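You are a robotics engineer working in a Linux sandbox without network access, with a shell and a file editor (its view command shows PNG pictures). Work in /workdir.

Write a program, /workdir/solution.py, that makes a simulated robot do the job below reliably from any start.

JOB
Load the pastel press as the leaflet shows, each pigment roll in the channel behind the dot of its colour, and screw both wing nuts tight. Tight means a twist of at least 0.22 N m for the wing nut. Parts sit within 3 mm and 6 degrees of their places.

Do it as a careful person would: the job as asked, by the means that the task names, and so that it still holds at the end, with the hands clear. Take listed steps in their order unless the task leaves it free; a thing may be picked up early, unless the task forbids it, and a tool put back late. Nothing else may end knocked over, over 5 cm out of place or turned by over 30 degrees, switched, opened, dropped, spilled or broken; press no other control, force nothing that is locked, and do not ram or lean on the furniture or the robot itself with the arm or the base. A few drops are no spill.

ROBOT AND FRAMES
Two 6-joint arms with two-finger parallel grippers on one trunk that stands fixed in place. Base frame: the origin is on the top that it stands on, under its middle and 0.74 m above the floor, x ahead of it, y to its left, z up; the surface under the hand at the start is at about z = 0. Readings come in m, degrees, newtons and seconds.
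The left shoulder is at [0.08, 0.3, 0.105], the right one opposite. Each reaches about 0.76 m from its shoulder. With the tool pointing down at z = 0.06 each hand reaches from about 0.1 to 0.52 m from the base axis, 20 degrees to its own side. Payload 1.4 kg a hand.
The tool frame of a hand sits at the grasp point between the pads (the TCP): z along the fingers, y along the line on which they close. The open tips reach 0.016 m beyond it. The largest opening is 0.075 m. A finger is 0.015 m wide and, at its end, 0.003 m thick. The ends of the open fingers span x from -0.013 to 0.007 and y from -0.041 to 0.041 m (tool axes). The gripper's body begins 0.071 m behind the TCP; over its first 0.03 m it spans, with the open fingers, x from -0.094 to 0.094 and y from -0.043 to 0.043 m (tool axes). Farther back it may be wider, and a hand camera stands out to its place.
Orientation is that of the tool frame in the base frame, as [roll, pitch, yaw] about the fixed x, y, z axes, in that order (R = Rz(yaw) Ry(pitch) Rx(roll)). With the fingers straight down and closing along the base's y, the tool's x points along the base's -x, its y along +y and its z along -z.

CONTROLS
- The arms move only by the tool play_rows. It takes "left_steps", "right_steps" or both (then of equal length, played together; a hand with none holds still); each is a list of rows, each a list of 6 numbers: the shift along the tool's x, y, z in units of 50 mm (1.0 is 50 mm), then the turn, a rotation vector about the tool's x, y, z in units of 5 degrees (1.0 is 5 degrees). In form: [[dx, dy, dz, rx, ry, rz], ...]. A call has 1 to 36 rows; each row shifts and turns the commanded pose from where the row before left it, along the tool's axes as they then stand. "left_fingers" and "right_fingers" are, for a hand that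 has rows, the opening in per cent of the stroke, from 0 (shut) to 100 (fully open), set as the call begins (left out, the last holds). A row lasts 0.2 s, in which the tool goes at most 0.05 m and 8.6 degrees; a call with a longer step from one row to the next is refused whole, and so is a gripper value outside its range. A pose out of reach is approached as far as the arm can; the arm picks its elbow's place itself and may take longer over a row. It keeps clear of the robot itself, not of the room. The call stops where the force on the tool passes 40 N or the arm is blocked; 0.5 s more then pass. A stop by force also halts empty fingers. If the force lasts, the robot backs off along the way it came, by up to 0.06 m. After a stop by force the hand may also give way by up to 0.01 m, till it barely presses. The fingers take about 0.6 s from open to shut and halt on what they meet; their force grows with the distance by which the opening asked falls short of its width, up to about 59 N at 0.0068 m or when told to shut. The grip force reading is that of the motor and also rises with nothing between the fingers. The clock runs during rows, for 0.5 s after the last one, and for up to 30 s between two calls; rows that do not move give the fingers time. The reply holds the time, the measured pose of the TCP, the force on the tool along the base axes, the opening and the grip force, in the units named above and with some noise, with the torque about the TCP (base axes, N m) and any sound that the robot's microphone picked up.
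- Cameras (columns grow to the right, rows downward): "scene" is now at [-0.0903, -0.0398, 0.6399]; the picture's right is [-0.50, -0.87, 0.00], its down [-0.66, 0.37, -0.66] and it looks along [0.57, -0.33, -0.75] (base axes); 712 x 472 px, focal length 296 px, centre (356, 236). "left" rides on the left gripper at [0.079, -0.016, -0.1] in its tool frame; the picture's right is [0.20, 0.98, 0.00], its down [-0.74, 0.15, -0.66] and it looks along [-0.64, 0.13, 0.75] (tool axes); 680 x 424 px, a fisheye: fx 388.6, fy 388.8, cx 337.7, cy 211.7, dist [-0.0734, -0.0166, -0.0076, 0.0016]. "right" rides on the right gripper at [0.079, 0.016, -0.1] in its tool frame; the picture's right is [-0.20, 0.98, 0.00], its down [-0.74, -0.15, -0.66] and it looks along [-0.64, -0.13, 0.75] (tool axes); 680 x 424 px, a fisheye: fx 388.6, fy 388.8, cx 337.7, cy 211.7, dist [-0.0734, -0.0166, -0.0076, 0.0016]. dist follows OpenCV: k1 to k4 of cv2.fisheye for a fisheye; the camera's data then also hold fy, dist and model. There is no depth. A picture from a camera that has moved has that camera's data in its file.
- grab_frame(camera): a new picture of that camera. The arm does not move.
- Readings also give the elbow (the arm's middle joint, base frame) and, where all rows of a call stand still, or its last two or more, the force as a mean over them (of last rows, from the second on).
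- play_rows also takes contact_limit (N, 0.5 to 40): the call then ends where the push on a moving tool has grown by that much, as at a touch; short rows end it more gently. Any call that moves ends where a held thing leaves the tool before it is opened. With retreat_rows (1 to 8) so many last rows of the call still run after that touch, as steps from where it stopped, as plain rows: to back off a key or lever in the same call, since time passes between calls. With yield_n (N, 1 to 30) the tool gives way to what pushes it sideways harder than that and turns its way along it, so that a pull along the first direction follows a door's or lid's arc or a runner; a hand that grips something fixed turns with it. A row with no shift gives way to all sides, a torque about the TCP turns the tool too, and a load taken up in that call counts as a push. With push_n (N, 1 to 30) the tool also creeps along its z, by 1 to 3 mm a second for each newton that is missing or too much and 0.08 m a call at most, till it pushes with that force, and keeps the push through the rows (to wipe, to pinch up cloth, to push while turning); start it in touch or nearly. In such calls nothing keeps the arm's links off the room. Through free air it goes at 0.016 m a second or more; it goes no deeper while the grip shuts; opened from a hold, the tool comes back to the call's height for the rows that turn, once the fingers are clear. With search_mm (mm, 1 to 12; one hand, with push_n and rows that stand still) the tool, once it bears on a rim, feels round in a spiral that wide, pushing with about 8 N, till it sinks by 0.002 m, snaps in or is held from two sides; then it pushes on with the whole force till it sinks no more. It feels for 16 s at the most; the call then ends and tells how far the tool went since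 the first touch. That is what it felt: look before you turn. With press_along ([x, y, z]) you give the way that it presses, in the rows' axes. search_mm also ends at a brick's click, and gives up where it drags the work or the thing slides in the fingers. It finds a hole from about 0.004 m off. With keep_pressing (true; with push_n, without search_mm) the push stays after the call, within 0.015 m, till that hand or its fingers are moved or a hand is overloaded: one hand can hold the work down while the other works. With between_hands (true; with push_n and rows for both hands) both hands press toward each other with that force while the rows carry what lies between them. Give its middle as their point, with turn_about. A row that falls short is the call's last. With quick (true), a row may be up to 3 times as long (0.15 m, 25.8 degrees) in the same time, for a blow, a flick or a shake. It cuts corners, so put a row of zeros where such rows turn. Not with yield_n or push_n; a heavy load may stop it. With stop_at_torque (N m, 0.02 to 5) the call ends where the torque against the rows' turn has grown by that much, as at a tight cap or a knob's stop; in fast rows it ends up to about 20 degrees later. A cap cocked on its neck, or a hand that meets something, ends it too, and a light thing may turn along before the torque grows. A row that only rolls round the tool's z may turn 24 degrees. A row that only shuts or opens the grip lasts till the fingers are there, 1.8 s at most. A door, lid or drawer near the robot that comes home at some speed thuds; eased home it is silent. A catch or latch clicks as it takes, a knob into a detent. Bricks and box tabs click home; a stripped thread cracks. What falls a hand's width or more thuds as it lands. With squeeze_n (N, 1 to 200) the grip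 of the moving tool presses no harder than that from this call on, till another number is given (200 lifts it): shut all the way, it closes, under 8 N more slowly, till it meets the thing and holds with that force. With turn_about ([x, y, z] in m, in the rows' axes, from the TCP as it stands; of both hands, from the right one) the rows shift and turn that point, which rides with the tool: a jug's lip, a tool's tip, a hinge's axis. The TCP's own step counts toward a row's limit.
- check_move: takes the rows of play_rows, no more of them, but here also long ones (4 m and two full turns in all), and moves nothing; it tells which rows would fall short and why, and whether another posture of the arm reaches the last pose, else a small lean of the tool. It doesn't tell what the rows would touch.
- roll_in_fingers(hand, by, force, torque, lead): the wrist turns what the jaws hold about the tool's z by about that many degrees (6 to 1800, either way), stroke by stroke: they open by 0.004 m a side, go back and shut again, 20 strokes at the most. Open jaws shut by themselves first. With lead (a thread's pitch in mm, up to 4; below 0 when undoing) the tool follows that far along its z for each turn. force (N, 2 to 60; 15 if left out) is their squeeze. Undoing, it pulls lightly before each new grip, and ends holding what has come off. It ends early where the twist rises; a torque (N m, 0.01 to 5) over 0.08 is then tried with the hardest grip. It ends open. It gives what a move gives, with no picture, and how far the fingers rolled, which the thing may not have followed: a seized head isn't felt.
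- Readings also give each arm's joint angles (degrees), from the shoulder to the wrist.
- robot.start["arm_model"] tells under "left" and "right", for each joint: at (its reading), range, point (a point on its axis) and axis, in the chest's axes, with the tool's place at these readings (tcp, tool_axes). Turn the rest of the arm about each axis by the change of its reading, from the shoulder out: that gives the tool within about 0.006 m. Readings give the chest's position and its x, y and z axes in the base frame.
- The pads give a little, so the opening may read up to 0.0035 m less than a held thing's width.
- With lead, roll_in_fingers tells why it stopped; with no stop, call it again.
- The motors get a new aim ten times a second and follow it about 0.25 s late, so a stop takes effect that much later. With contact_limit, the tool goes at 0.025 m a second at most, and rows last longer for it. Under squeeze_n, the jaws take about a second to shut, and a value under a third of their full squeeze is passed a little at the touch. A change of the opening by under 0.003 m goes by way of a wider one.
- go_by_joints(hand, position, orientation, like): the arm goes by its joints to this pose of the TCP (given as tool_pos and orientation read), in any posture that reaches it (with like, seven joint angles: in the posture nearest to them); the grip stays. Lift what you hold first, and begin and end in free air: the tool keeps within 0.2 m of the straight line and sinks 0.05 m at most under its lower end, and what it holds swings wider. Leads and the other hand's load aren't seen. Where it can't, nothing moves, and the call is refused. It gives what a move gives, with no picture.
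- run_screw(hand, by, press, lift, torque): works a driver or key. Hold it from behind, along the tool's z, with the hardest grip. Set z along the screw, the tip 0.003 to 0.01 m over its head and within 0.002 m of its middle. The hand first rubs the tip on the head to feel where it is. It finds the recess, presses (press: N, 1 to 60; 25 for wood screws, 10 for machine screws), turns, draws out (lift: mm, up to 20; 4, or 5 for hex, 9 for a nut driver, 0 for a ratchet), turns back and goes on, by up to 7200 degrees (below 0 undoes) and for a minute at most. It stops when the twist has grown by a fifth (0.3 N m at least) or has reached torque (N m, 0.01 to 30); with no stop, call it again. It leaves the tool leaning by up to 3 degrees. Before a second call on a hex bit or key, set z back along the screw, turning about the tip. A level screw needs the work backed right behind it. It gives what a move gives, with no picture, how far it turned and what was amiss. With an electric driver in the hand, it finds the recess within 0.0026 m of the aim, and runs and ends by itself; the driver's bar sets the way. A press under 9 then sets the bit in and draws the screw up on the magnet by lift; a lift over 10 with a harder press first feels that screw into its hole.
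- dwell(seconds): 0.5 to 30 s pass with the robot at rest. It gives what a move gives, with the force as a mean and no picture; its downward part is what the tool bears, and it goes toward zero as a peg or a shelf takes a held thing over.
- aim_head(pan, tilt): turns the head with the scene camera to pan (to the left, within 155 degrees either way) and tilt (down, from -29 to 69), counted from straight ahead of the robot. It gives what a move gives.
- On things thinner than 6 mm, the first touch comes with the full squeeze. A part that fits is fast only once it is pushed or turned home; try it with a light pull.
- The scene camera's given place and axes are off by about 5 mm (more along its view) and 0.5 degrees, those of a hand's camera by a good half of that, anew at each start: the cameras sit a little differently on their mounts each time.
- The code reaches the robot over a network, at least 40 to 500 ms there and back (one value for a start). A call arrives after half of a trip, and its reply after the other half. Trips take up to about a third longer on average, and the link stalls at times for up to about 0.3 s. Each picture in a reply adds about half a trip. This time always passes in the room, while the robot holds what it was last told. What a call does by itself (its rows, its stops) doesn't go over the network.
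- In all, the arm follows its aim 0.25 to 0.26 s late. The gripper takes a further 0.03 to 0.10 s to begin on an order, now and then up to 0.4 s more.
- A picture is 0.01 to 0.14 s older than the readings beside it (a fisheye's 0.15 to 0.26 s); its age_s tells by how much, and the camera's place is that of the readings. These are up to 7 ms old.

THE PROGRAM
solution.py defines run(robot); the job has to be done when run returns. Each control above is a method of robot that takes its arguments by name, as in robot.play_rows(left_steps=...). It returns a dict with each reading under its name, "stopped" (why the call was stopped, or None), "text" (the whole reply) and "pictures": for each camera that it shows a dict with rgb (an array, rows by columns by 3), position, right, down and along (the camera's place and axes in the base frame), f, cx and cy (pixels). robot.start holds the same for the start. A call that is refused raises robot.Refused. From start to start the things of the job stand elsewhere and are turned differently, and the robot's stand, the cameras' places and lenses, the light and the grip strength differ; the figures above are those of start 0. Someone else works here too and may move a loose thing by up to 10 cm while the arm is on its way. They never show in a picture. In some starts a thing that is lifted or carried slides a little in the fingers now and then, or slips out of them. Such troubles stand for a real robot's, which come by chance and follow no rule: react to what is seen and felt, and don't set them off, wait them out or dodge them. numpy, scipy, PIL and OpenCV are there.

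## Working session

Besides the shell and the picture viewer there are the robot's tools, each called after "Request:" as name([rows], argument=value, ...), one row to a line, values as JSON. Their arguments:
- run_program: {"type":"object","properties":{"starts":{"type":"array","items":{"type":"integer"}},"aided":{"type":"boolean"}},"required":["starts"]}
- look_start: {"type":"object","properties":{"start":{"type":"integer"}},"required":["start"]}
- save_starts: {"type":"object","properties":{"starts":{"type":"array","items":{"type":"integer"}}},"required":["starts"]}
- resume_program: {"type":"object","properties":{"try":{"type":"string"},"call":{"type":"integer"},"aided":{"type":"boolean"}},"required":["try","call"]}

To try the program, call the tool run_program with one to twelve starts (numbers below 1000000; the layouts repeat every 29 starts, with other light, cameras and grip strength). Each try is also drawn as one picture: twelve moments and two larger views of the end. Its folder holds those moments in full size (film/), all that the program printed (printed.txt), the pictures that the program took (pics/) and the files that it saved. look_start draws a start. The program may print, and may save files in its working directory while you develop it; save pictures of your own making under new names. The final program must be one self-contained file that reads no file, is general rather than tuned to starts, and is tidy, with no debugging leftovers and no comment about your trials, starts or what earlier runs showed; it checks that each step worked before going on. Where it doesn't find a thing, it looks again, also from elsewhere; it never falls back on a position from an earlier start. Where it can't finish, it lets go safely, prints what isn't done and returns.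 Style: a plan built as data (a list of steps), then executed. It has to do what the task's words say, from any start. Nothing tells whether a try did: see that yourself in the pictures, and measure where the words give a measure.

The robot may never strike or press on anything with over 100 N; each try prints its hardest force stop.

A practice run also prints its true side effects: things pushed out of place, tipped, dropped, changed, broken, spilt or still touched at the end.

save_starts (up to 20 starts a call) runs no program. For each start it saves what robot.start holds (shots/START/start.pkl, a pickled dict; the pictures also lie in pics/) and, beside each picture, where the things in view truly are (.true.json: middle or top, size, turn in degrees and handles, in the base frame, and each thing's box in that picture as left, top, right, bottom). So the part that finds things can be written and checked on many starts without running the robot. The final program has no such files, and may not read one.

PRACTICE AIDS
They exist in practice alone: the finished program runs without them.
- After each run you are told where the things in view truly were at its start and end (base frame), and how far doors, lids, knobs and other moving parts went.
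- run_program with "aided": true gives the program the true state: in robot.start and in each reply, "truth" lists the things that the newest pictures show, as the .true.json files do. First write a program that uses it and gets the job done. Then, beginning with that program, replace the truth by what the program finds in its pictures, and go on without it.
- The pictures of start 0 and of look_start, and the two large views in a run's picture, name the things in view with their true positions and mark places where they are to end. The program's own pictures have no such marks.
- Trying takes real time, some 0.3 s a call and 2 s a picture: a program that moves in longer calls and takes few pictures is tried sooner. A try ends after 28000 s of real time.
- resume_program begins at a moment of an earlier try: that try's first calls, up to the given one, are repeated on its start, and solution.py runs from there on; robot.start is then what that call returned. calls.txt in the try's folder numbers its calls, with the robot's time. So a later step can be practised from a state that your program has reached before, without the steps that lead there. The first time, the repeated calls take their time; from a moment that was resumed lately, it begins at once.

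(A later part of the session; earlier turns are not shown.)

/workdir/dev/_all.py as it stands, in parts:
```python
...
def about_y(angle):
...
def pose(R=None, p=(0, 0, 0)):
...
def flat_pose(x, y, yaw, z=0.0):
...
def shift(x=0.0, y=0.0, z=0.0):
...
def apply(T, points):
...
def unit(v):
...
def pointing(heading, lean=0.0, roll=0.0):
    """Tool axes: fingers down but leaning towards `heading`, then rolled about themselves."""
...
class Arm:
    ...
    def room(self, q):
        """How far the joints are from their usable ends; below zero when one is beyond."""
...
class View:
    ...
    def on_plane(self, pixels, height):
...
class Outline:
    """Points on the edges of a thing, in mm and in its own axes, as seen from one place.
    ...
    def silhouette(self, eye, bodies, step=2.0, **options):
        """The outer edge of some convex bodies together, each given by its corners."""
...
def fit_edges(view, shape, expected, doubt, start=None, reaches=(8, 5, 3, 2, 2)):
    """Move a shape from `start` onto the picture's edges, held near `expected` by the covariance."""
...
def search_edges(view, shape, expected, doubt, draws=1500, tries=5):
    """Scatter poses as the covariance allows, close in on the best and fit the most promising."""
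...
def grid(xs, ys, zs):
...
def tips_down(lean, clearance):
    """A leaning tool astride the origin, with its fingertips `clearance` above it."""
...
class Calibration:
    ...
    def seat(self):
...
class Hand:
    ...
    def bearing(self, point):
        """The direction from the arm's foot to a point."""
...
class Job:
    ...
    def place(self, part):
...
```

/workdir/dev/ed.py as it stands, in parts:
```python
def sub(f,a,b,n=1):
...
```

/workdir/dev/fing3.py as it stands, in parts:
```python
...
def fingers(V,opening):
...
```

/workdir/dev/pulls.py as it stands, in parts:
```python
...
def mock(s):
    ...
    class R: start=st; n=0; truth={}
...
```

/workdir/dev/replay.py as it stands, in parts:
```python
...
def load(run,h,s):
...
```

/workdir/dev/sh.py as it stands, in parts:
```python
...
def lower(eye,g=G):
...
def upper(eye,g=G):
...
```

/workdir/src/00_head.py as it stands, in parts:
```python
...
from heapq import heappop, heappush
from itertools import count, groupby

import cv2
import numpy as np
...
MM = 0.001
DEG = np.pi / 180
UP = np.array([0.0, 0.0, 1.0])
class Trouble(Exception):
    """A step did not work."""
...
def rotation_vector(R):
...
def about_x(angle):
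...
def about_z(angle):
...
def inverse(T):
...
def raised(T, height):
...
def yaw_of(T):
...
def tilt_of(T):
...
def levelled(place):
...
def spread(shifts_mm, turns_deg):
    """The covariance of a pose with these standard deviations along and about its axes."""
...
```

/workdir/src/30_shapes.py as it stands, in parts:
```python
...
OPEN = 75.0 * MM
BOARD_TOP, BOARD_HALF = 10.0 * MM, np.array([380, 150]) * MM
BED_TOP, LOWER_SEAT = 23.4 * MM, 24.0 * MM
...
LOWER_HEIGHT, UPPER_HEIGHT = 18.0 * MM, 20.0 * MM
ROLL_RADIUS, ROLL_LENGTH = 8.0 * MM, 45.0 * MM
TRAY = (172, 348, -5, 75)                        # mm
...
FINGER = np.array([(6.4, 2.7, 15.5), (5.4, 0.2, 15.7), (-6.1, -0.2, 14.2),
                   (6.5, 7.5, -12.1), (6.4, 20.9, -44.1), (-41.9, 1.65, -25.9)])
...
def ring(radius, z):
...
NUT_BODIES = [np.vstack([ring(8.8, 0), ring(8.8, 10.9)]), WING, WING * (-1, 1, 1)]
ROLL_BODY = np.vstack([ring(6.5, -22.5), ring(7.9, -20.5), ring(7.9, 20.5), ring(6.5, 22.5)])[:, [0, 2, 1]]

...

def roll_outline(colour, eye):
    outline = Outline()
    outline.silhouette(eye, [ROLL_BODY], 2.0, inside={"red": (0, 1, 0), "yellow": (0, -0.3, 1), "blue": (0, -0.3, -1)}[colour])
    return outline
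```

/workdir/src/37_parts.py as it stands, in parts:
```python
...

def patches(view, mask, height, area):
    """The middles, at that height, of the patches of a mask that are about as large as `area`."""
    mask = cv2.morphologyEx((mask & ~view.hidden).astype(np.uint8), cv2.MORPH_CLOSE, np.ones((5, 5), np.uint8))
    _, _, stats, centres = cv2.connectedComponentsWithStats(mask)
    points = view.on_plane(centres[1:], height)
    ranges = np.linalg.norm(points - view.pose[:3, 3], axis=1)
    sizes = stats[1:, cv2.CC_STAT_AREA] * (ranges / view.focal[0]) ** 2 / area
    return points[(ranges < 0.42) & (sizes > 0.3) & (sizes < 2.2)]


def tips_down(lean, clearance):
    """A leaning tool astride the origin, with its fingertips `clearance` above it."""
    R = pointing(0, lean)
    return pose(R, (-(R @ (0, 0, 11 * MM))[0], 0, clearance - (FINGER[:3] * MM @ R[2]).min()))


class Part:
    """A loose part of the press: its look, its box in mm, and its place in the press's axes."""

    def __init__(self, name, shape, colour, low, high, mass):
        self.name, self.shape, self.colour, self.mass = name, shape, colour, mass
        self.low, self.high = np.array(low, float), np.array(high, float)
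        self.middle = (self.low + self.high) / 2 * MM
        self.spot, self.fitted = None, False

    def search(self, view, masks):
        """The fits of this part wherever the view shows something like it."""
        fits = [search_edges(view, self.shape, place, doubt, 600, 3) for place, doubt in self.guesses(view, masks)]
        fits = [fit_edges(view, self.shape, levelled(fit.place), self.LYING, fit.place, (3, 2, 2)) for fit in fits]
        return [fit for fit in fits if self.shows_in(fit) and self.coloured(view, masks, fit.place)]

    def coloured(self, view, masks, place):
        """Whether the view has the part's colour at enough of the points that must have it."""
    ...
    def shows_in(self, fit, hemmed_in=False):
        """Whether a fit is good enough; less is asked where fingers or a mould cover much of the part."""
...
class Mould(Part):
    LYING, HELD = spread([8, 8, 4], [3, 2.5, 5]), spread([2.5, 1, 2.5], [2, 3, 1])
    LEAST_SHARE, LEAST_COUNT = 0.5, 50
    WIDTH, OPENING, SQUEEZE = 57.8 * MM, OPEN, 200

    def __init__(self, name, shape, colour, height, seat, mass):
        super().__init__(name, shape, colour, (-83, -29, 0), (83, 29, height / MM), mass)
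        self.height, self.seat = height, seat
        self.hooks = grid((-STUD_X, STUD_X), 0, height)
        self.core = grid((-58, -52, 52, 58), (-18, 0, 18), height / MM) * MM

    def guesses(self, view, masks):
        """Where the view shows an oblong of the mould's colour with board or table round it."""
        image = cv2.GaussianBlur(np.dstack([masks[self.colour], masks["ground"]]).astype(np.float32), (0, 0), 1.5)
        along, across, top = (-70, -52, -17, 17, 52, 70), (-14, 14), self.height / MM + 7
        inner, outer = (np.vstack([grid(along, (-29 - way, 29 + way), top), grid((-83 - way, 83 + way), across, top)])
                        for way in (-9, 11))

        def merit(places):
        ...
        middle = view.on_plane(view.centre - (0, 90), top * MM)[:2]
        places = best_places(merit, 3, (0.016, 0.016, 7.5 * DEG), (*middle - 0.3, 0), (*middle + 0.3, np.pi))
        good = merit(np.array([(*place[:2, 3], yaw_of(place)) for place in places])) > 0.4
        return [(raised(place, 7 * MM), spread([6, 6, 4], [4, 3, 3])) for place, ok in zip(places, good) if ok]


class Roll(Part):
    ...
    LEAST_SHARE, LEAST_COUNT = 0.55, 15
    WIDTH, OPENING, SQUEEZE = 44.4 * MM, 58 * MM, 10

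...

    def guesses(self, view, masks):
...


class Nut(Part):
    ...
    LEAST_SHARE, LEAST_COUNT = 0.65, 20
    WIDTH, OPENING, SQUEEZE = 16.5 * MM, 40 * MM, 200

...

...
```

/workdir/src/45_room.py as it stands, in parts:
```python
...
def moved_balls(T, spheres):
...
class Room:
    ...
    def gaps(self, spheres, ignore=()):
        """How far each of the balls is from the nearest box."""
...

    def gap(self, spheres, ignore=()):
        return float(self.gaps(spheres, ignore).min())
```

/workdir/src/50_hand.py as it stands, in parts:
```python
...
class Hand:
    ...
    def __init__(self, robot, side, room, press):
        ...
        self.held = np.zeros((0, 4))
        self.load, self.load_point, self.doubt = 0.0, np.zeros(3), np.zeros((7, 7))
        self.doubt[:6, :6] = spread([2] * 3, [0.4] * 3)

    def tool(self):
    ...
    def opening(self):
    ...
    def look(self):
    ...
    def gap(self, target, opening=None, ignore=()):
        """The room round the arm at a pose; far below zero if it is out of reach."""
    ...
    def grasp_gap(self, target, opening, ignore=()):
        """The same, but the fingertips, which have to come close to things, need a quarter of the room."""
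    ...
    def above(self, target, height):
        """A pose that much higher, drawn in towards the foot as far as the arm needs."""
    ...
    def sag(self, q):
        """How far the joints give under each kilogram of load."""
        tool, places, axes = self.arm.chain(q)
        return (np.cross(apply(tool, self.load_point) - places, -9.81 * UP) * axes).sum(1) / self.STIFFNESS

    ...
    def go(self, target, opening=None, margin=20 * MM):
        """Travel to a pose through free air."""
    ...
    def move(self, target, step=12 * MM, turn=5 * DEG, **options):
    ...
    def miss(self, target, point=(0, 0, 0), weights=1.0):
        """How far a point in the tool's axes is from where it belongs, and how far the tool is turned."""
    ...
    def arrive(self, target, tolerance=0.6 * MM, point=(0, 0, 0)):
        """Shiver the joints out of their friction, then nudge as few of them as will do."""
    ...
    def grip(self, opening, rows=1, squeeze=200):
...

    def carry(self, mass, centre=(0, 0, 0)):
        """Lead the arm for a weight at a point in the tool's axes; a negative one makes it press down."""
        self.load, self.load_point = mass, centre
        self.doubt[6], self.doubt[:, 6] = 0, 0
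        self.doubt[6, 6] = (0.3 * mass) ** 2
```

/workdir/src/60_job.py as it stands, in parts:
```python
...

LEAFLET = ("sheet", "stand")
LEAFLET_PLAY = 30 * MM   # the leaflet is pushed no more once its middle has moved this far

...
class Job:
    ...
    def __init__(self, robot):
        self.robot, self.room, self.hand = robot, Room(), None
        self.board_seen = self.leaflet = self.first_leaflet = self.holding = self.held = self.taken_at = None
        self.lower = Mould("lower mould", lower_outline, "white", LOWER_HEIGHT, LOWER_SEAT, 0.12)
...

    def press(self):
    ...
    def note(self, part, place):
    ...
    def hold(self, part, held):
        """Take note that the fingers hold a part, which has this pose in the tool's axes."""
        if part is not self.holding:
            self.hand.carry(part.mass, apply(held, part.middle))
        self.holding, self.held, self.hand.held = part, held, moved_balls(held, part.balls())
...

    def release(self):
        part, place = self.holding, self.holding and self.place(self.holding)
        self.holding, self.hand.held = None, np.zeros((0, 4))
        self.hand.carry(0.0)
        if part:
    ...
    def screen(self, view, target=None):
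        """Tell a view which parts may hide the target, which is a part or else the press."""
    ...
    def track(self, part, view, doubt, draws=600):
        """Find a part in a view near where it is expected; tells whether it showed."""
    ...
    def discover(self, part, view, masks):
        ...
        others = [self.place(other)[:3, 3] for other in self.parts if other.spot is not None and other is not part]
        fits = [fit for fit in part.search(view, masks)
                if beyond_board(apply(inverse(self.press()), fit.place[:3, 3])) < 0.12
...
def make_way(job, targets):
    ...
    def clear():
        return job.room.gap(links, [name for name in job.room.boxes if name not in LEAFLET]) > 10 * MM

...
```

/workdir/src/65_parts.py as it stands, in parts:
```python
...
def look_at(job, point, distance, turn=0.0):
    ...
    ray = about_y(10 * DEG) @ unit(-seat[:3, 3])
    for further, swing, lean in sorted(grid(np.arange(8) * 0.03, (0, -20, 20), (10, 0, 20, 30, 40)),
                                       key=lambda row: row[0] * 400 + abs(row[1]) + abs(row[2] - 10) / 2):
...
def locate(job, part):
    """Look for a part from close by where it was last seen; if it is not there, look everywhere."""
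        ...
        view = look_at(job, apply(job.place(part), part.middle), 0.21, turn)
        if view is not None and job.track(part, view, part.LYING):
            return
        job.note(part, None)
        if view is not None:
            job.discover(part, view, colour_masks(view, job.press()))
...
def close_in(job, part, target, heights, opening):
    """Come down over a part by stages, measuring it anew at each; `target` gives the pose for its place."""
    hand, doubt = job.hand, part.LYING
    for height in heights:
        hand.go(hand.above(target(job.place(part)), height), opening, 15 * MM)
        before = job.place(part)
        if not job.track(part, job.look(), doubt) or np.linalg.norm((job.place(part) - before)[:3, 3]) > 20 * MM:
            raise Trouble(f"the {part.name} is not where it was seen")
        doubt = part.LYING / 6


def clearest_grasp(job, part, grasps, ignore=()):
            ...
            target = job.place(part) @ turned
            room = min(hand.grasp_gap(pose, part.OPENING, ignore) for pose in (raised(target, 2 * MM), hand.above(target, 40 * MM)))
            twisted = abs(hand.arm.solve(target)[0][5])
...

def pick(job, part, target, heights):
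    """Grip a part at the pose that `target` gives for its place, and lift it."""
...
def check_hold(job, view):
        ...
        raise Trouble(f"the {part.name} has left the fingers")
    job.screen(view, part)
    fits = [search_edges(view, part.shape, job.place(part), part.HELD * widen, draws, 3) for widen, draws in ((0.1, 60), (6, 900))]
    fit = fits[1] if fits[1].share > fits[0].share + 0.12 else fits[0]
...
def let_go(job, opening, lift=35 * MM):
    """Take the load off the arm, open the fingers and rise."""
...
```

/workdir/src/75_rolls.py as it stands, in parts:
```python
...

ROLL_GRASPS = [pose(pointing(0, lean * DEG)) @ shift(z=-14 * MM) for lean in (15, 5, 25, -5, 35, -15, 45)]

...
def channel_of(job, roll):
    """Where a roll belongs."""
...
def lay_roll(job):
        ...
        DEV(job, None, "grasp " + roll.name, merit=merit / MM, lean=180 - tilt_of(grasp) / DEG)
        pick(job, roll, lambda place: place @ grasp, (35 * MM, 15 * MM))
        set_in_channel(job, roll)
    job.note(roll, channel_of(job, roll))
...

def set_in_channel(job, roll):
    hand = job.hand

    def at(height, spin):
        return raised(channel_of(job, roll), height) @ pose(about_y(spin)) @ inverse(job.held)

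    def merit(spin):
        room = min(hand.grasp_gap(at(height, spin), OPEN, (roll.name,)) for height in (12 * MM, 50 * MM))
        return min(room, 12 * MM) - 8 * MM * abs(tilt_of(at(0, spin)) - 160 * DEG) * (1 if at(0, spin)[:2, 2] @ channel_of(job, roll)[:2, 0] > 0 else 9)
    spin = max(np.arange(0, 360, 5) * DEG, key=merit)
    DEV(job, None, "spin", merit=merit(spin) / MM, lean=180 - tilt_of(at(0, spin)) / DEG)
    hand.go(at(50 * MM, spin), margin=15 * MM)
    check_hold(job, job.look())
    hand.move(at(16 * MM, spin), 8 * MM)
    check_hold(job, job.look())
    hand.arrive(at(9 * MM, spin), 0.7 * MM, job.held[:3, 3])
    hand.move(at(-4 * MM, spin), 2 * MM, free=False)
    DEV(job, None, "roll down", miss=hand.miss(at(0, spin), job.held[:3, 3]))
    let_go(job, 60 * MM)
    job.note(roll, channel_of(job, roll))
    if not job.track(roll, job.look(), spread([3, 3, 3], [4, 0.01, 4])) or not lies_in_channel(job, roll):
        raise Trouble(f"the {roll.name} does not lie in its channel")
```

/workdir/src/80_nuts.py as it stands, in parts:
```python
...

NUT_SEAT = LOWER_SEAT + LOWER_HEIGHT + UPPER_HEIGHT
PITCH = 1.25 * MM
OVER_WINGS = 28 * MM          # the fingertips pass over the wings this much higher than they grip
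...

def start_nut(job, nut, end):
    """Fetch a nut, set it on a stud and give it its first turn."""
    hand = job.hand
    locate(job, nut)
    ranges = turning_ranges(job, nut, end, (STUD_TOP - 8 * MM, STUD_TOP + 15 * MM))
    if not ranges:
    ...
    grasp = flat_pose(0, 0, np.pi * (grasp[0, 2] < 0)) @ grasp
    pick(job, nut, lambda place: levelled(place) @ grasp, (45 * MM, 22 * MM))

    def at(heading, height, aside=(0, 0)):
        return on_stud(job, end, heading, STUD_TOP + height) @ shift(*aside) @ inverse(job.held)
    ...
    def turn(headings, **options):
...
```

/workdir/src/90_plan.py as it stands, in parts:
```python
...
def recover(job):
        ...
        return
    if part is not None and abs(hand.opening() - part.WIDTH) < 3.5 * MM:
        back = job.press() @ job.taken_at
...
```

View /workdir/v/a.png

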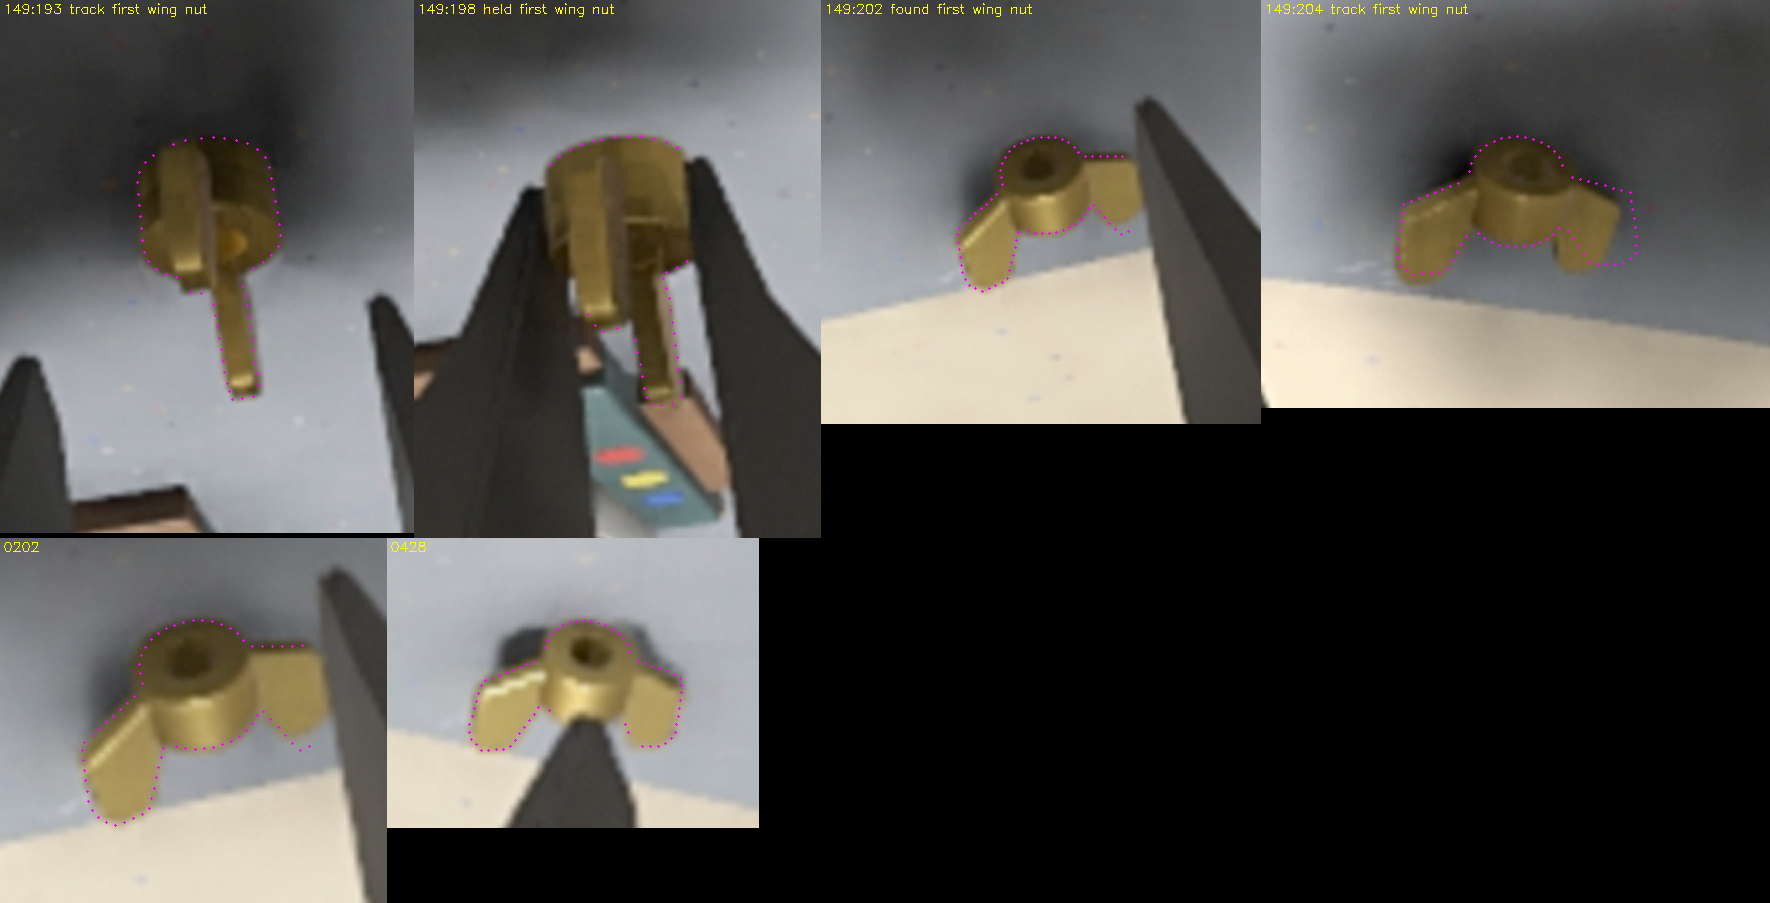

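```bash
cd /workdir/dev; python3 - <<'E'
from pulls import *
job=mock(5); hand=job.hand; seat=hand.calibration.seat(); point=apply(job.place(job.lower),job.lower.middle); ray=about_y(10*DEG)@unit(-seat[:3,3])
print(np.degrees(np.arctan2(-ray[0],ray[2])), hand.arm.low/DEG, hand.arm.high/DEG)
for further in np.arange(0,.31,.06):
    print(round(further,2),[[ (round(hand.gap(T,OPEN)/MM),round(hand.gap(T,OPEN,LEAFLET)/MM)) for R in [pointing(hand.bearing(point),l*DEG)] for T in [pose(R,point-R@(seat[:3,3]+(.21+further)*ray))]][0] for l in (0,10,20,30,40,50)])
for r in (.25,.35,.45,.55):
    print(r,[(h,[l for l in range(-50,60,10) if hand.gap(pose(pointing(h*DEG),(0,0,0))@pose() if 0 else shift(hand.arm.foot[0]+r,hand.arm.foot[1],.01)@flat_pose(0,0,h*DEG)@tips_down(l*DEG,2*MM),.055,[k for k in job.room.boxes if k not in('table','board')])>0]) for h in (0,45,90,115)])
E
```

```text
28.413684225116132 [-148.  -88.    2.  -88.    2. -118.] [173. 118. 175.  88. 178. 118.]
0.0 [(-1000, -1000), (-1000, -1000), (-1000, -1000), (-1000, -1000), (-1000, -1000), (-16, 15)]
0.06 [(-1000, -1000), (-1000, -1000), (-1000, -1000), (-1000, -1000), (-12, 23), (-22, -22)]
0.12 [(-1000, -1000), (-1000, -1000), (-1000, -1000), (-1000, -1000), (-1, 50), (6, 25)]
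0.18 [(-1000, -1000), (-1000, -1000), (-1000, -1000), (-4, 63), (10, 63), (18, 39)]
0.24 [(-1000, -1000), (-1000, -1000), (-1000, -1000), (6, 63), (22, 63), (31, 42)]
0.3 [(-1000, -1000), (-1000, -1000), (-1000, -1000), (15, 63), (34, 63), (44, 48)]
0.25 [(0, [-30, -20, -10, 0, 10, 20, 30, 40, 50]), (45, [-30, -20, -10, 0, 10, 20, 30, 40, 50]), (90, [-30, -20, -10, 0, 10, 20, 30, 40]), (115, [-30, -20, -10, 0, 10])]
0.35 [(0, [-10, 0, 10, 20, 30, 40]), (45, [-20, -10, 0, 10, 20, 30, 40, 50]), (90, [-30, -20, -10, 0, 10, 20, 30, 40]), (115, [-30, -20, -10, 0, 10])]
0.45 [(0, [0, 10, 20, 30, 40]), (45, [0, 10, 20, 30, 40]), (90, [-30, -20, -10, 0, 10, 20, 30, 40]), (115, [-30, -20, -10, 0, 10])]
0.55 [(0, [30, 40]), (45, [30, 40]), (90, []), (115, [-30, -20])]
```

```bash
cd /workdir; cp -r src /workdir/dev/src_026; python3 - <<'E'
import sys; sys.path.insert(0,'dev')
from ed import sub
# ---- head
sub('00_head.py','from itertools import count, groupby\n','from itertools import count, groupby\nfrom typing import NamedTuple\n')
# ---- roll outline
sub('30_shapes.py','''ROLL_BODY = np.vstack([ring(6.5, -22.5), ring(7.9, -20.5), ring(7.9, 20.5), ring(6.5, 22.5)])''','''ROLL_BODY = np.vstack([ring(6.6, -22.5), ring(8.0, -20.5), ring(8.0, 20.5), ring(6.6, 22.5)])''')
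sub('30_shapes.py','''def roll_outline(colour, eye):
    outline = Outline()
    outline.silhouette(eye, [ROLL_BODY], 2.0, inside={"red": (0, 1, 0), "yellow": (0, -0.3, 1), "blue": (0, -0.3, -1)}[colour])
    return outline''','''def roll_outline(colour, eye):
    """Most of the points are on the ends, since the length tells the distance better than the girth."""
    outline = Outline()
    outline.silhouette(eye, [ROLL_BODY], 0.8, inside={"red": (0, 1, 0), "yellow": (0, -0.3, 1), "blue": (0, -0.3, -1)}[colour])
    rows = outline.rows()
    outline.parts = [rows[(np.abs(rows[:, 4]) < 0.9) | (np.arange(len(rows)) % 4 == 0)]]
    return outline''')
# ---- parts
sub('37_parts.py','''def patches(view, mask, height, area):
    """The middles, at that height, of the patches of a mask that are about as large as `area`."""
    mask = cv2.morphologyEx((mask & ~view.hidden).astype(np.uint8), cv2.MORPH_CLOSE, np.ones((5, 5), np.uint8))
    _, _, stats, centres = cv2.connectedComponentsWithStats(mask)
    points = view.on_plane(centres[1:], height)
    ranges = np.linalg.norm(points - view.pose[:3, 3], axis=1)
    sizes = stats[1:, cv2.CC_STAT_AREA] * (ranges / view.focal[0]) ** 2 / area
    return points[(ranges < 0.42) & (sizes > 0.3) & (sizes < 2.2)]
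''','''def patches(view, mask, room, radius, area):
    """Where a ball of that radius would rest to make one of a mask's patches that is about as large as `area`."""
    mask = cv2.morphologyEx((mask & ~view.hidden).astype(np.uint8), cv2.MORPH_CLOSE, np.ones((5, 5), np.uint8))
    _, _, stats, centres = cv2.connectedComponentsWithStats(mask)
    found = []
    for floor in (0, BOARD_TOP, 18 * MM, BED_TOP, LOWER_SEAT + LOWER_HEIGHT, NUT_SEAT):
        points = view.on_plane(centres[1:], floor + radius)
        ranges = np.linalg.norm(points - view.pose[:3, 3], axis=1)
        sizes = stats[1:, cv2.CC_STAT_AREA] * (ranges / view.focal[0]) ** 2 / area
        found += [point for point in points[(ranges < 0.42) & (sizes > 0.3) & (sizes < 2.2)]
                  if abs(room.gap(np.array([(*point, radius)]))) < 5 * MM]
    return found
''')
sub('37_parts.py','''class Part:
    """A loose part of the press: its look, its box in mm, and its place in the press's axes."""
''','''class Jaws(NamedTuple):
    """How far the fingers open for a grip, what they read once they hold, and their squeeze in N."""
    opening: float
    width: float
    squeeze: float


class Part:
    """A loose part of the press: its look, its box in mm, and its place in the press's axes.

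    A part that was not where it was expected counts as upset: it may lie in some odd way.
    """
''')
sub('37_parts.py','''        self.spot, self.fitted = None, False

    def search(self, view, masks):
        """The fits of this part wherever the view shows something like it."""
        fits = [search_edges(view, self.shape, place, doubt, 600, 3) for place, doubt in self.guesses(view, masks)]
        fits = [fit_edges(view, self.shape, levelled(fit.place), self.LYING, fit.place, (3, 2, 2)) for fit in fits]
        return [fit for fit in fits if self.shows_in(fit) and self.coloured(view, masks, fit.place)]
''','''        self.spot, self.fitted, self.upset = None, False, False

    def search(self, view, masks, room):
        """The fits of this part wherever the view shows something like it."""
        fits = [search_edges(view, self.shape, place, doubt, 600, 3) for place, doubt in self.guesses(view, masks, room)]
        fits = [fit_edges(view, self.shape, fit.place if tumbled(fit.place) else levelled(fit.place),
                          self.doubt(fit.place), fit.place, (3, 2, 2)) for fit in fits]
        return [fit for fit in fits if self.shows_in(fit) and self.coloured(view, masks, fit.place)]

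    def doubt(self, place):
        """How far from that place the part is looked for."""
        return spread([5, 5, 5], [8, 8, 8]) if tumbled(place) else self.LYING

    def settled(self, place, eye, room):
        return place
''')
sub('37_parts.py','''def tips_down(lean''','''def tumbled(place):
    return tilt_of(place) > 14 * DEG


def tips_down(lean''')
sub('37_parts.py','''    WIDTH, OPENING, SQUEEZE = 57.8 * MM, OPEN, 200''','''    JAWS = Jaws(OPEN, 57.8 * MM, 200)''')
sub('37_parts.py','''    def guesses(self, view, masks):
        """Where the view shows an oblong''','''    def guesses(self, view, masks, room):
        """Where the view shows an oblong''')
sub('37_parts.py','''        good = merit(np.array([(*place[:2, 3], yaw_of(place)) for place in places])) > 0.4
        return [(raised(place, 7 * MM), spread([6, 6, 4], [4, 3, 3])) for place, ok in zip(places, good) if ok]
''','''        good = merit(np.array([(*place[:2, 3], yaw_of(place)) for place in places])) > (0.1 if self.upset else 0.4)
        places = [raised(place, 7 * MM) for place, ok in zip(places, good) if ok]
        found = [(place, spread([6, 6, 4], [4, 3, 3])) for place in places]
        for place in places * self.upset:
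            for nearer, pitch in grid((0.06, 0.16), (-18, 0, 18), 0)[:, :2]:
                propped = shift(*nearer * (view.pose - place)[:3, 3]) @ place @ pose(about_y(pitch * DEG))
                found.append((propped, spread([8, 8, 8], [12, 8, 6])))
        return found
''')
sub('37_parts.py','''    WIDTH, OPENING, SQUEEZE = 44.4 * MM, 58 * MM, 10''','''    JAWS = Jaws(58 * MM, 44.4 * MM, 10)''')
sub('37_parts.py','''    def guesses(self, view, masks):
        points = patches(view, masks[self.colour], 24 * MM, 2 * ROLL_RADIUS * ROLL_LENGTH)
        return [(flat_pose(*point[:2], yaw, point[2]), spread([4, 4, 7], [4, 0.01, 15]))
                for point in points for yaw in np.arange(4) * np.pi / 4]
''','''    def guesses(self, view, masks, room):
        points = patches(view, masks[self.colour], room, ROLL_RADIUS, 2 * ROLL_RADIUS * ROLL_LENGTH)
        return [(flat_pose(*point[:2], yaw, point[2]), spread([4, 4, 6], [12 if self.upset else 4, 0.01, 15]))
                for point in points for yaw in np.arange(4) * np.pi / 4]

    def doubt(self, place):
        return self.LYING

    def settled(self, place, eye, room):
        """A roll that seems to hover is farther along the line of sight than it looks."""
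        ray, hover = place[:3, 3] - eye, room.gap(np.array([(*place[:3, 3], ROLL_RADIUS)]), (self.name,))
        return shift(*ray * 0.65 * hover / -ray[2]) @ place if -3 * MM < hover < 9 * MM else place
''')
sub('37_parts.py','''    WIDTH, OPENING, SQUEEZE = 16.5 * MM, 40 * MM, 200''','''    JAWS, BY_WING_ENDS = Jaws(40 * MM, 16.5 * MM, 200), Jaws(56 * MM, 39.5 * MM, 15)''')
sub('37_parts.py','''    def guesses(self, view, masks):
        points = patches(view, masks[self.colour], 20 * MM, 500 * MM ** 2)
        return [(flat_pose(*point[:2], yaw, BOARD_TOP), spread([4, 4, 3], [1, 1, 15]))
                for point in points for yaw in np.arange(4) * np.pi / 4]
''','''    def guesses(self, view, masks, room):
        standing = [(about_z(k * np.pi / 4), spread([4, 4, 3], [1, 1, 15])) for k in range(4)]
        fallen = [(about_z(k * np.pi / 5) @ about_x(100 * DEG), spread([3, 3, 3], [14, 14, 14])) for k in range(10)]
        return [(pose(R, point) @ shift(z=-10 * MM), doubt) for R, doubt in standing + fallen * self.upset
                for point in patches(view, masks[self.colour], room, 10 * MM, 500 * MM ** 2)]
''')
sub('30_shapes.py','''ROLL_RADIUS, ROLL_LENGTH''' + ' = 8.0','''NUT_SEAT = LOWER_SEAT + LOWER_HEIGHT + UPPER_HEIGHT
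ROLL_RADIUS, ROLL_LENGTH = 8.0''')
sub('80_nuts.py','NUT_SEAT = LOWER_SEAT + LOWER_HEIGHT + UPPER_HEIGHT\n','')
# ---- hand: general load
sub('50_hand.py','''        self.load, self.load_point, self.doubt = 0.0, np.zeros(3), np.zeros((7, 7))
''','''        self.doubt = np.zeros((7, 7))
        self.bear(np.zeros(3))
''')
sub('50_hand.py','''        """How far the joints give under each kilogram of load."""''','''        """How far the joints give under the expected load."""''')
sub('50_hand.py','''places, -9.81 * UP) * axes)''','''places, self.load_force) * axes)''')
sub('50_hand.py','''    def carry(self, mass, centre=(0, 0, 0)):
        """Lead the arm for a weight at a point in the tool's axes; a negative one makes it press down."""
        self.load, self.load_point = mass, centre
        self.doubt[6], self.doubt[:, 6] = 0, 0
        self.doubt[6, 6] = (0.3 * mass) ** 2
''','''    def bear(self, force, point=(0, 0, 0)):
        """Lead the arm against a force that acts on a point in the tool's axes; its size is then learnt."""
        self.load, self.load_force, self.load_point = 1.0, force, point
        self.doubt[6], self.doubt[:, 6] = 0, 0
        self.doubt[6, 6] = 0.3 ** 2
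''')
sub('60_job.py','self.hand.carry(part.mass, apply(held, part.middle))','self.hand.bear(-9.81 * part.mass * UP, apply(held, part.middle))')
sub('60_job.py','self.hand.carry(0.0)','self.hand.bear(np.zeros(3))')
sub('60_job.py','part.search(view, masks)','part.search(view, masks, self.room)')
sub('60_job.py','''self.holding = self.held = self.taken_at = None''','''None
        self.holding = self.held = self.jaws = self.taken_at = None''')
sub('60_job.py','''    def release(self):''','''    def still_holds(self):
        return self.holding is not None and abs(self.hand.opening() - self.jaws.width) < 3.5 * MM

    def release(self):''')
# ---- parts handling
sub('65_parts.py','''    for further, swing, lean in sorted(grid(np.arange(8) * 0.03, (0, -20, 20), (10, 0, 20, 30, 40)),''','''    for further, swing, lean in sorted(grid(np.arange(12) * 0.03, (0, -20, 20, -40, 40), (10, 0, 20, 30, 40)),''')
sub('65_parts.py','''        if view is not None and job.track(part, view, part.LYING):
            return
        job.note(part, None)
''','''        if view is not None and job.track(part, view, part.doubt(job.place(part))):
            return
        job.note(part, None)
        part.upset = True
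''')
sub('65_parts.py','''    hand, doubt = job.hand, part.LYING
    for height in heights:
        hand.go(hand.above(target(job.place(part)), height), opening, 15 * MM)
        before = job.place(part)
        if not job.track(part, job.look(), doubt) or np.linalg.norm((job.place(part) - before)[:3, 3]) > 20 * MM:
            raise Trouble(f"the {part.name} is not where it was seen")
        doubt = part.LYING / 6
''','''    hand, doubt = job.hand, part.doubt(job.place(part))
    for stage, height in enumerate(heights):
        hand.go(hand.above(target(job.place(part)), height), opening, 15 * MM)
        before, view = job.place(part), job.look()
        if not job.track(part, view, doubt / (1 + 5 * stage)) or np.linalg.norm((job.place(part) - before)[:3, 3]) > 20 * MM:
            raise Trouble(f"the {part.name} is not where it was seen")
        job.note(part, part.settled(job.place(part), view.pose[:3, 3], job.room))
''')
sub('65_parts.py','hand.grasp_gap(pose, part.OPENING, ignore) for pose in','hand.grasp_gap(stage, part.JAWS.opening, ignore) for stage in')
s=open('src/65_parts.py').read(); a=s.index('def pick('); b=s.index('    job.screen(view, part)\n    fits')
s=s[:a]+'''def pick(job, part, target, heights, jaws):
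    """Grip a part at the pose that `target` gives for its place, and lift it."""
    hand = job.hand
    close_in(job, part, target, heights, jaws.opening)
    grasp = target(job.place(part))
    hand.move(raised(grasp, 3 * MM), 5 * MM)
    hand.arrive(grasp, 0.8 * MM)
    DEV(job, None, "at " + part.name, miss=hand.miss(grasp))
    hand.grip(0, 6, jaws.squeeze)
    if abs(hand.opening() - jaws.width) > 3.5 * MM:
        raise Trouble(f"the fingers did not close on the {part.name}")
    held, job.taken_at, job.jaws = inverse(hand.tool()) @ job.place(part), inverse(job.press()) @ hand.tool(), jaws
    job.hold(part, shift(y=-apply(held, part.middle)[1]) @ held)
    on_studs = job.room.gap(moved_balls(hand.tool(), hand.held), [name for name in job.room.boxes if name not in STUDS]) < 0
    hand.move(hand.above(hand.tool(), 65 * MM if on_studs else 30 * MM), 8 * MM)


def check_hold(job, view):
    """Measure how the held part sits in the fingers."""
    part = job.holding
    if not job.still_holds():
        raise Trouble(f"the {part.name} has left the fingers")
'''+s[b:]
open('src/65_parts.py','w').write(s)
sub('60_job.py','LEAFLET = ("sheet", "stand")\n','LEAFLET, STUDS = ("sheet", "stand"), (("stud", -1), ("stud", 1))\n')
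sub('45_room.py','''    def gap(self, spheres, ignore=()):
        return float(self.gaps(spheres, ignore).min())
''','''    def gap(self, spheres, ignore=()):
        return float(self.gaps(spheres, ignore).min())

    def gap_to(self, names, spheres):
        return self.gap(spheres, [name for name in self.boxes if name not in names])
''')
sub('65_parts.py','job.room.gap(moved_balls(hand.tool(), hand.held), [name for name in job.room.boxes if name not in STUDS])','job.room.gap_to(STUDS, moved_balls(hand.tool(), hand.held))')
sub('60_job.py','job.room.gap(links, [name for name in job.room.boxes if name not in LEAFLET])','job.room.gap_to(LEAFLET, links)',0)
sub('90_plan.py','if part is not None and abs(hand.opening() - part.WIDTH) < 3.5 * MM:','if job.still_holds():')
# ---- rolls
sub('75_rolls.py','''ROLL_GRASPS = [pose(pointing(0, lean * DEG)) @ shift(z=-14 * MM) for lean in (15, 5, 25, -5, 35, -15, 45)]''',
'''ROLL_GRASPS = [pose(pointing(0, lean * DEG)) @ shift(z=-back * MM)
               for back in (12.5, 17) for lean in (15, 5, 25, -5, 35, -15, 45)]''')
sub('75_rolls.py','''(35 * MM, 15 * MM))
''','''(35 * MM, 15 * MM), roll.JAWS)
        check_hold(job, hand.look())
''')
s=open('src/75_rolls.py').read(); a=s.index('def set_in_channel'); b=s.index('    let_go(job, 60')
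s=s[:a]+'''def set_in_channel(job, roll):
    hand = job.hand

    def at(height, spin):
        return raised(channel_of(job, roll), height) @ spin @ inverse(job.held)

    def merit(spin):
        room = min(hand.grasp_gap(at(height, spin), OPEN, (roll.name,)) for height in (12 * MM, 50 * MM))
        handy = pointing(yaw_of(channel_of(job, roll)), 20 * DEG)
        return min(room, 12 * MM) - 8 * MM * np.linalg.norm(rotation_vector(handy.T @ at(0, spin)[:3, :3]))
    spin = max((pose(about_z(flip) @ about_y(turn)) for flip in (0, np.pi) for turn in np.arange(0, 360, 5) * DEG), key=merit)
    DEV(job, None, "spin", merit=merit(spin) / MM, lean=180 - tilt_of(at(0, spin)) / DEG)
    hand.go(at(50 * MM, spin), margin=15 * MM)
    check_hold(job, job.look())
    hand.move(at(18 * MM, spin), 8 * MM)
    check_hold(job, job.look())
    touch = max(0.0, job.upper.seat - apply(at(0, spin), FINGER[:3] * MM)[:, 2].min())
    hand.arrive(at(max(touch + 4 * MM, 9 * MM), spin), 0.7 * MM, job.held[:3, 3])
    hand.move(at(touch - 5 * MM, spin), 2 * MM, free=False)
    DEV(job, None, "roll down", miss=hand.miss(at(0, spin), job.held[:3, 3]), touch=touch / MM)
'''+s[b:]
open('src/75_rolls.py','w').write(s)
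# ---- nuts
sub('80_nuts.py','''def start_nut(job, nut, end):
    """Fetch a nut, set it on a stud and give it its first turn."""
    hand = job.hand
    locate(job, nut)
''','''def free_spot(job, part):
    """A place on the board, within easy reach and near a part, that has room round it."""
    points = apply(job.press(), grid(np.arange(-330, 331, 15), np.arange(-105, 106, 15), 20) * MM)
    room = job.room.gaps(np.column_stack([points, np.zeros(len(points))]), ("table", "board", part.name))
    out, away = (np.linalg.norm(points[:, :2] - point[:2], axis=1) for point in (job.hand.arm.foot, job.place(part)[:3, 3]))
    return points[np.argmax(np.minimum(room, 50 * MM) - 0.5 * np.maximum(0, np.abs(out - 0.33) - 0.07) - 0.05 * away), :2]


def stand_up(job, nut):
    """Take a nut that lies on its side by the ends of its wings, tip the hand over and set the nut down."""
    hand, jaws, spot = job.hand, nut.BY_WING_ENDS, free_spot(job, nut)
    corners, leans = np.vstack(NUT_BODIES) * MM, np.arange(-40, 51, 5) * DEG

    def astride(lean, side, place):
        wings = apply(place, (0, 0, 14 * MM))
        return flat_pose(*wings[:2], yaw_of(place) + side, apply(place, corners)[:, 2].min()) @ tips_down(lean, 1.5 * MM)

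    def set_down(lean, heading, held):
        turned = pose(pointing(heading, lean))
        lowest = min(apply(turned @ held, corners)[:, 2].min(), apply(turned, FINGER[:3] * MM)[:, 2].min())
        return shift(*spot - (turned @ held)[:2, 3], BOARD_TOP + 2 * MM - lowest) @ turned

    def room_at(target):
        return min(hand.grasp_gap(stage, jaws.opening, (nut.name,)) for stage in (raised(target, 2 * MM), raised(target, 30 * MM)))
    options = []
    for lean, side in ((lean, side) for lean in leans for side in (-np.pi / 2, np.pi / 2)):
        grasp = astride(lean, side, job.place(nut))
        room, held = room_at(grasp), inverse(grasp) @ job.place(nut)
        for last_lean, swing in grid(leans, np.arange(-90, 91, 45) * DEG, 0)[:, :2] if room > -8 * MM else ():
            target = set_down(last_lean, hand.bearing(spot) + swing, held)
            tilt = tilt_of(target @ held)
            if tilt < tilt_of(job.place(nut)) - 20 * DEG:
                merit = min(room, room_at(target), 8 * MM) / MM - max(tilt / DEG, 15) / 2 - abs(swing)
                options.append((merit, tilt, lean, side, last_lean, swing))
    if not options or max(options)[0] < -100:
        raise Trouble(f"the {nut.name} lies where it cannot be stood up")
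    merit, tilt, lean, side, last_lean, swing = max(options)
    DEV(job, None, "stand up", merit=merit, tilt=tilt / DEG, lean=lean / DEG, last=last_lean / DEG, swing=swing / DEG, spot_xy=spot)
    pick(job, nut, partial(astride, lean, side), (45 * MM, 22 * MM), jaws)
    target = set_down(last_lean, hand.bearing(spot) + swing, job.held)
    hand.go(raised(target, 25 * MM), margin=15 * MM)
    DEV(job, hand.look(), "tipped nut", [(nut_outline, job.place(nut))])
    hand.move(raised(target, -2 * MM), 3 * MM, free=False)
    let_go(job, 66 * MM)
    job.note(nut, flat_pose(*spot, yaw_of(job.place(nut)), BOARD_TOP))


def start_nut(job, nut, end):
    """Fetch a nut, set it on a stud and give it its first turn."""
    hand = job.hand
    locate(job, nut)
    for _ in range(3):
        if tilt_of(job.place(nut)) > 40 * DEG:
            stand_up(job, nut)
            locate(job, nut)
    if tilt_of(job.place(nut)) > 40 * DEG:
        raise Trouble(f"the {nut.name} does not stay upright")
''')
sub('80_nuts.py','''(45 * MM, 22 * MM))

    def at(heading, height, aside''','''(45 * MM, 22 * MM), nut.JAWS)
    check_hold(job, hand.look())

    def at(heading, height, aside''')
E
grep -n "WIDTH\|OPENING\|SQUEEZE\|carry(" src/*.py
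```

```text
src/30_shapes.py:12:MOULD_LENGTH, MOULD_WIDTH = 166.0 * MM, 58.0 * MM
src/30_shapes.py:78:    outline, a, b = Outline(), MOULD_LENGTH / MM / 2, MOULD_WIDTH / MM / 2
src/70_moulds.py:128:    hand.carry(-HOOK_FORCE / 9.81, HOOK)
src/70_moulds.py:139:    hand.carry(0.0)
```

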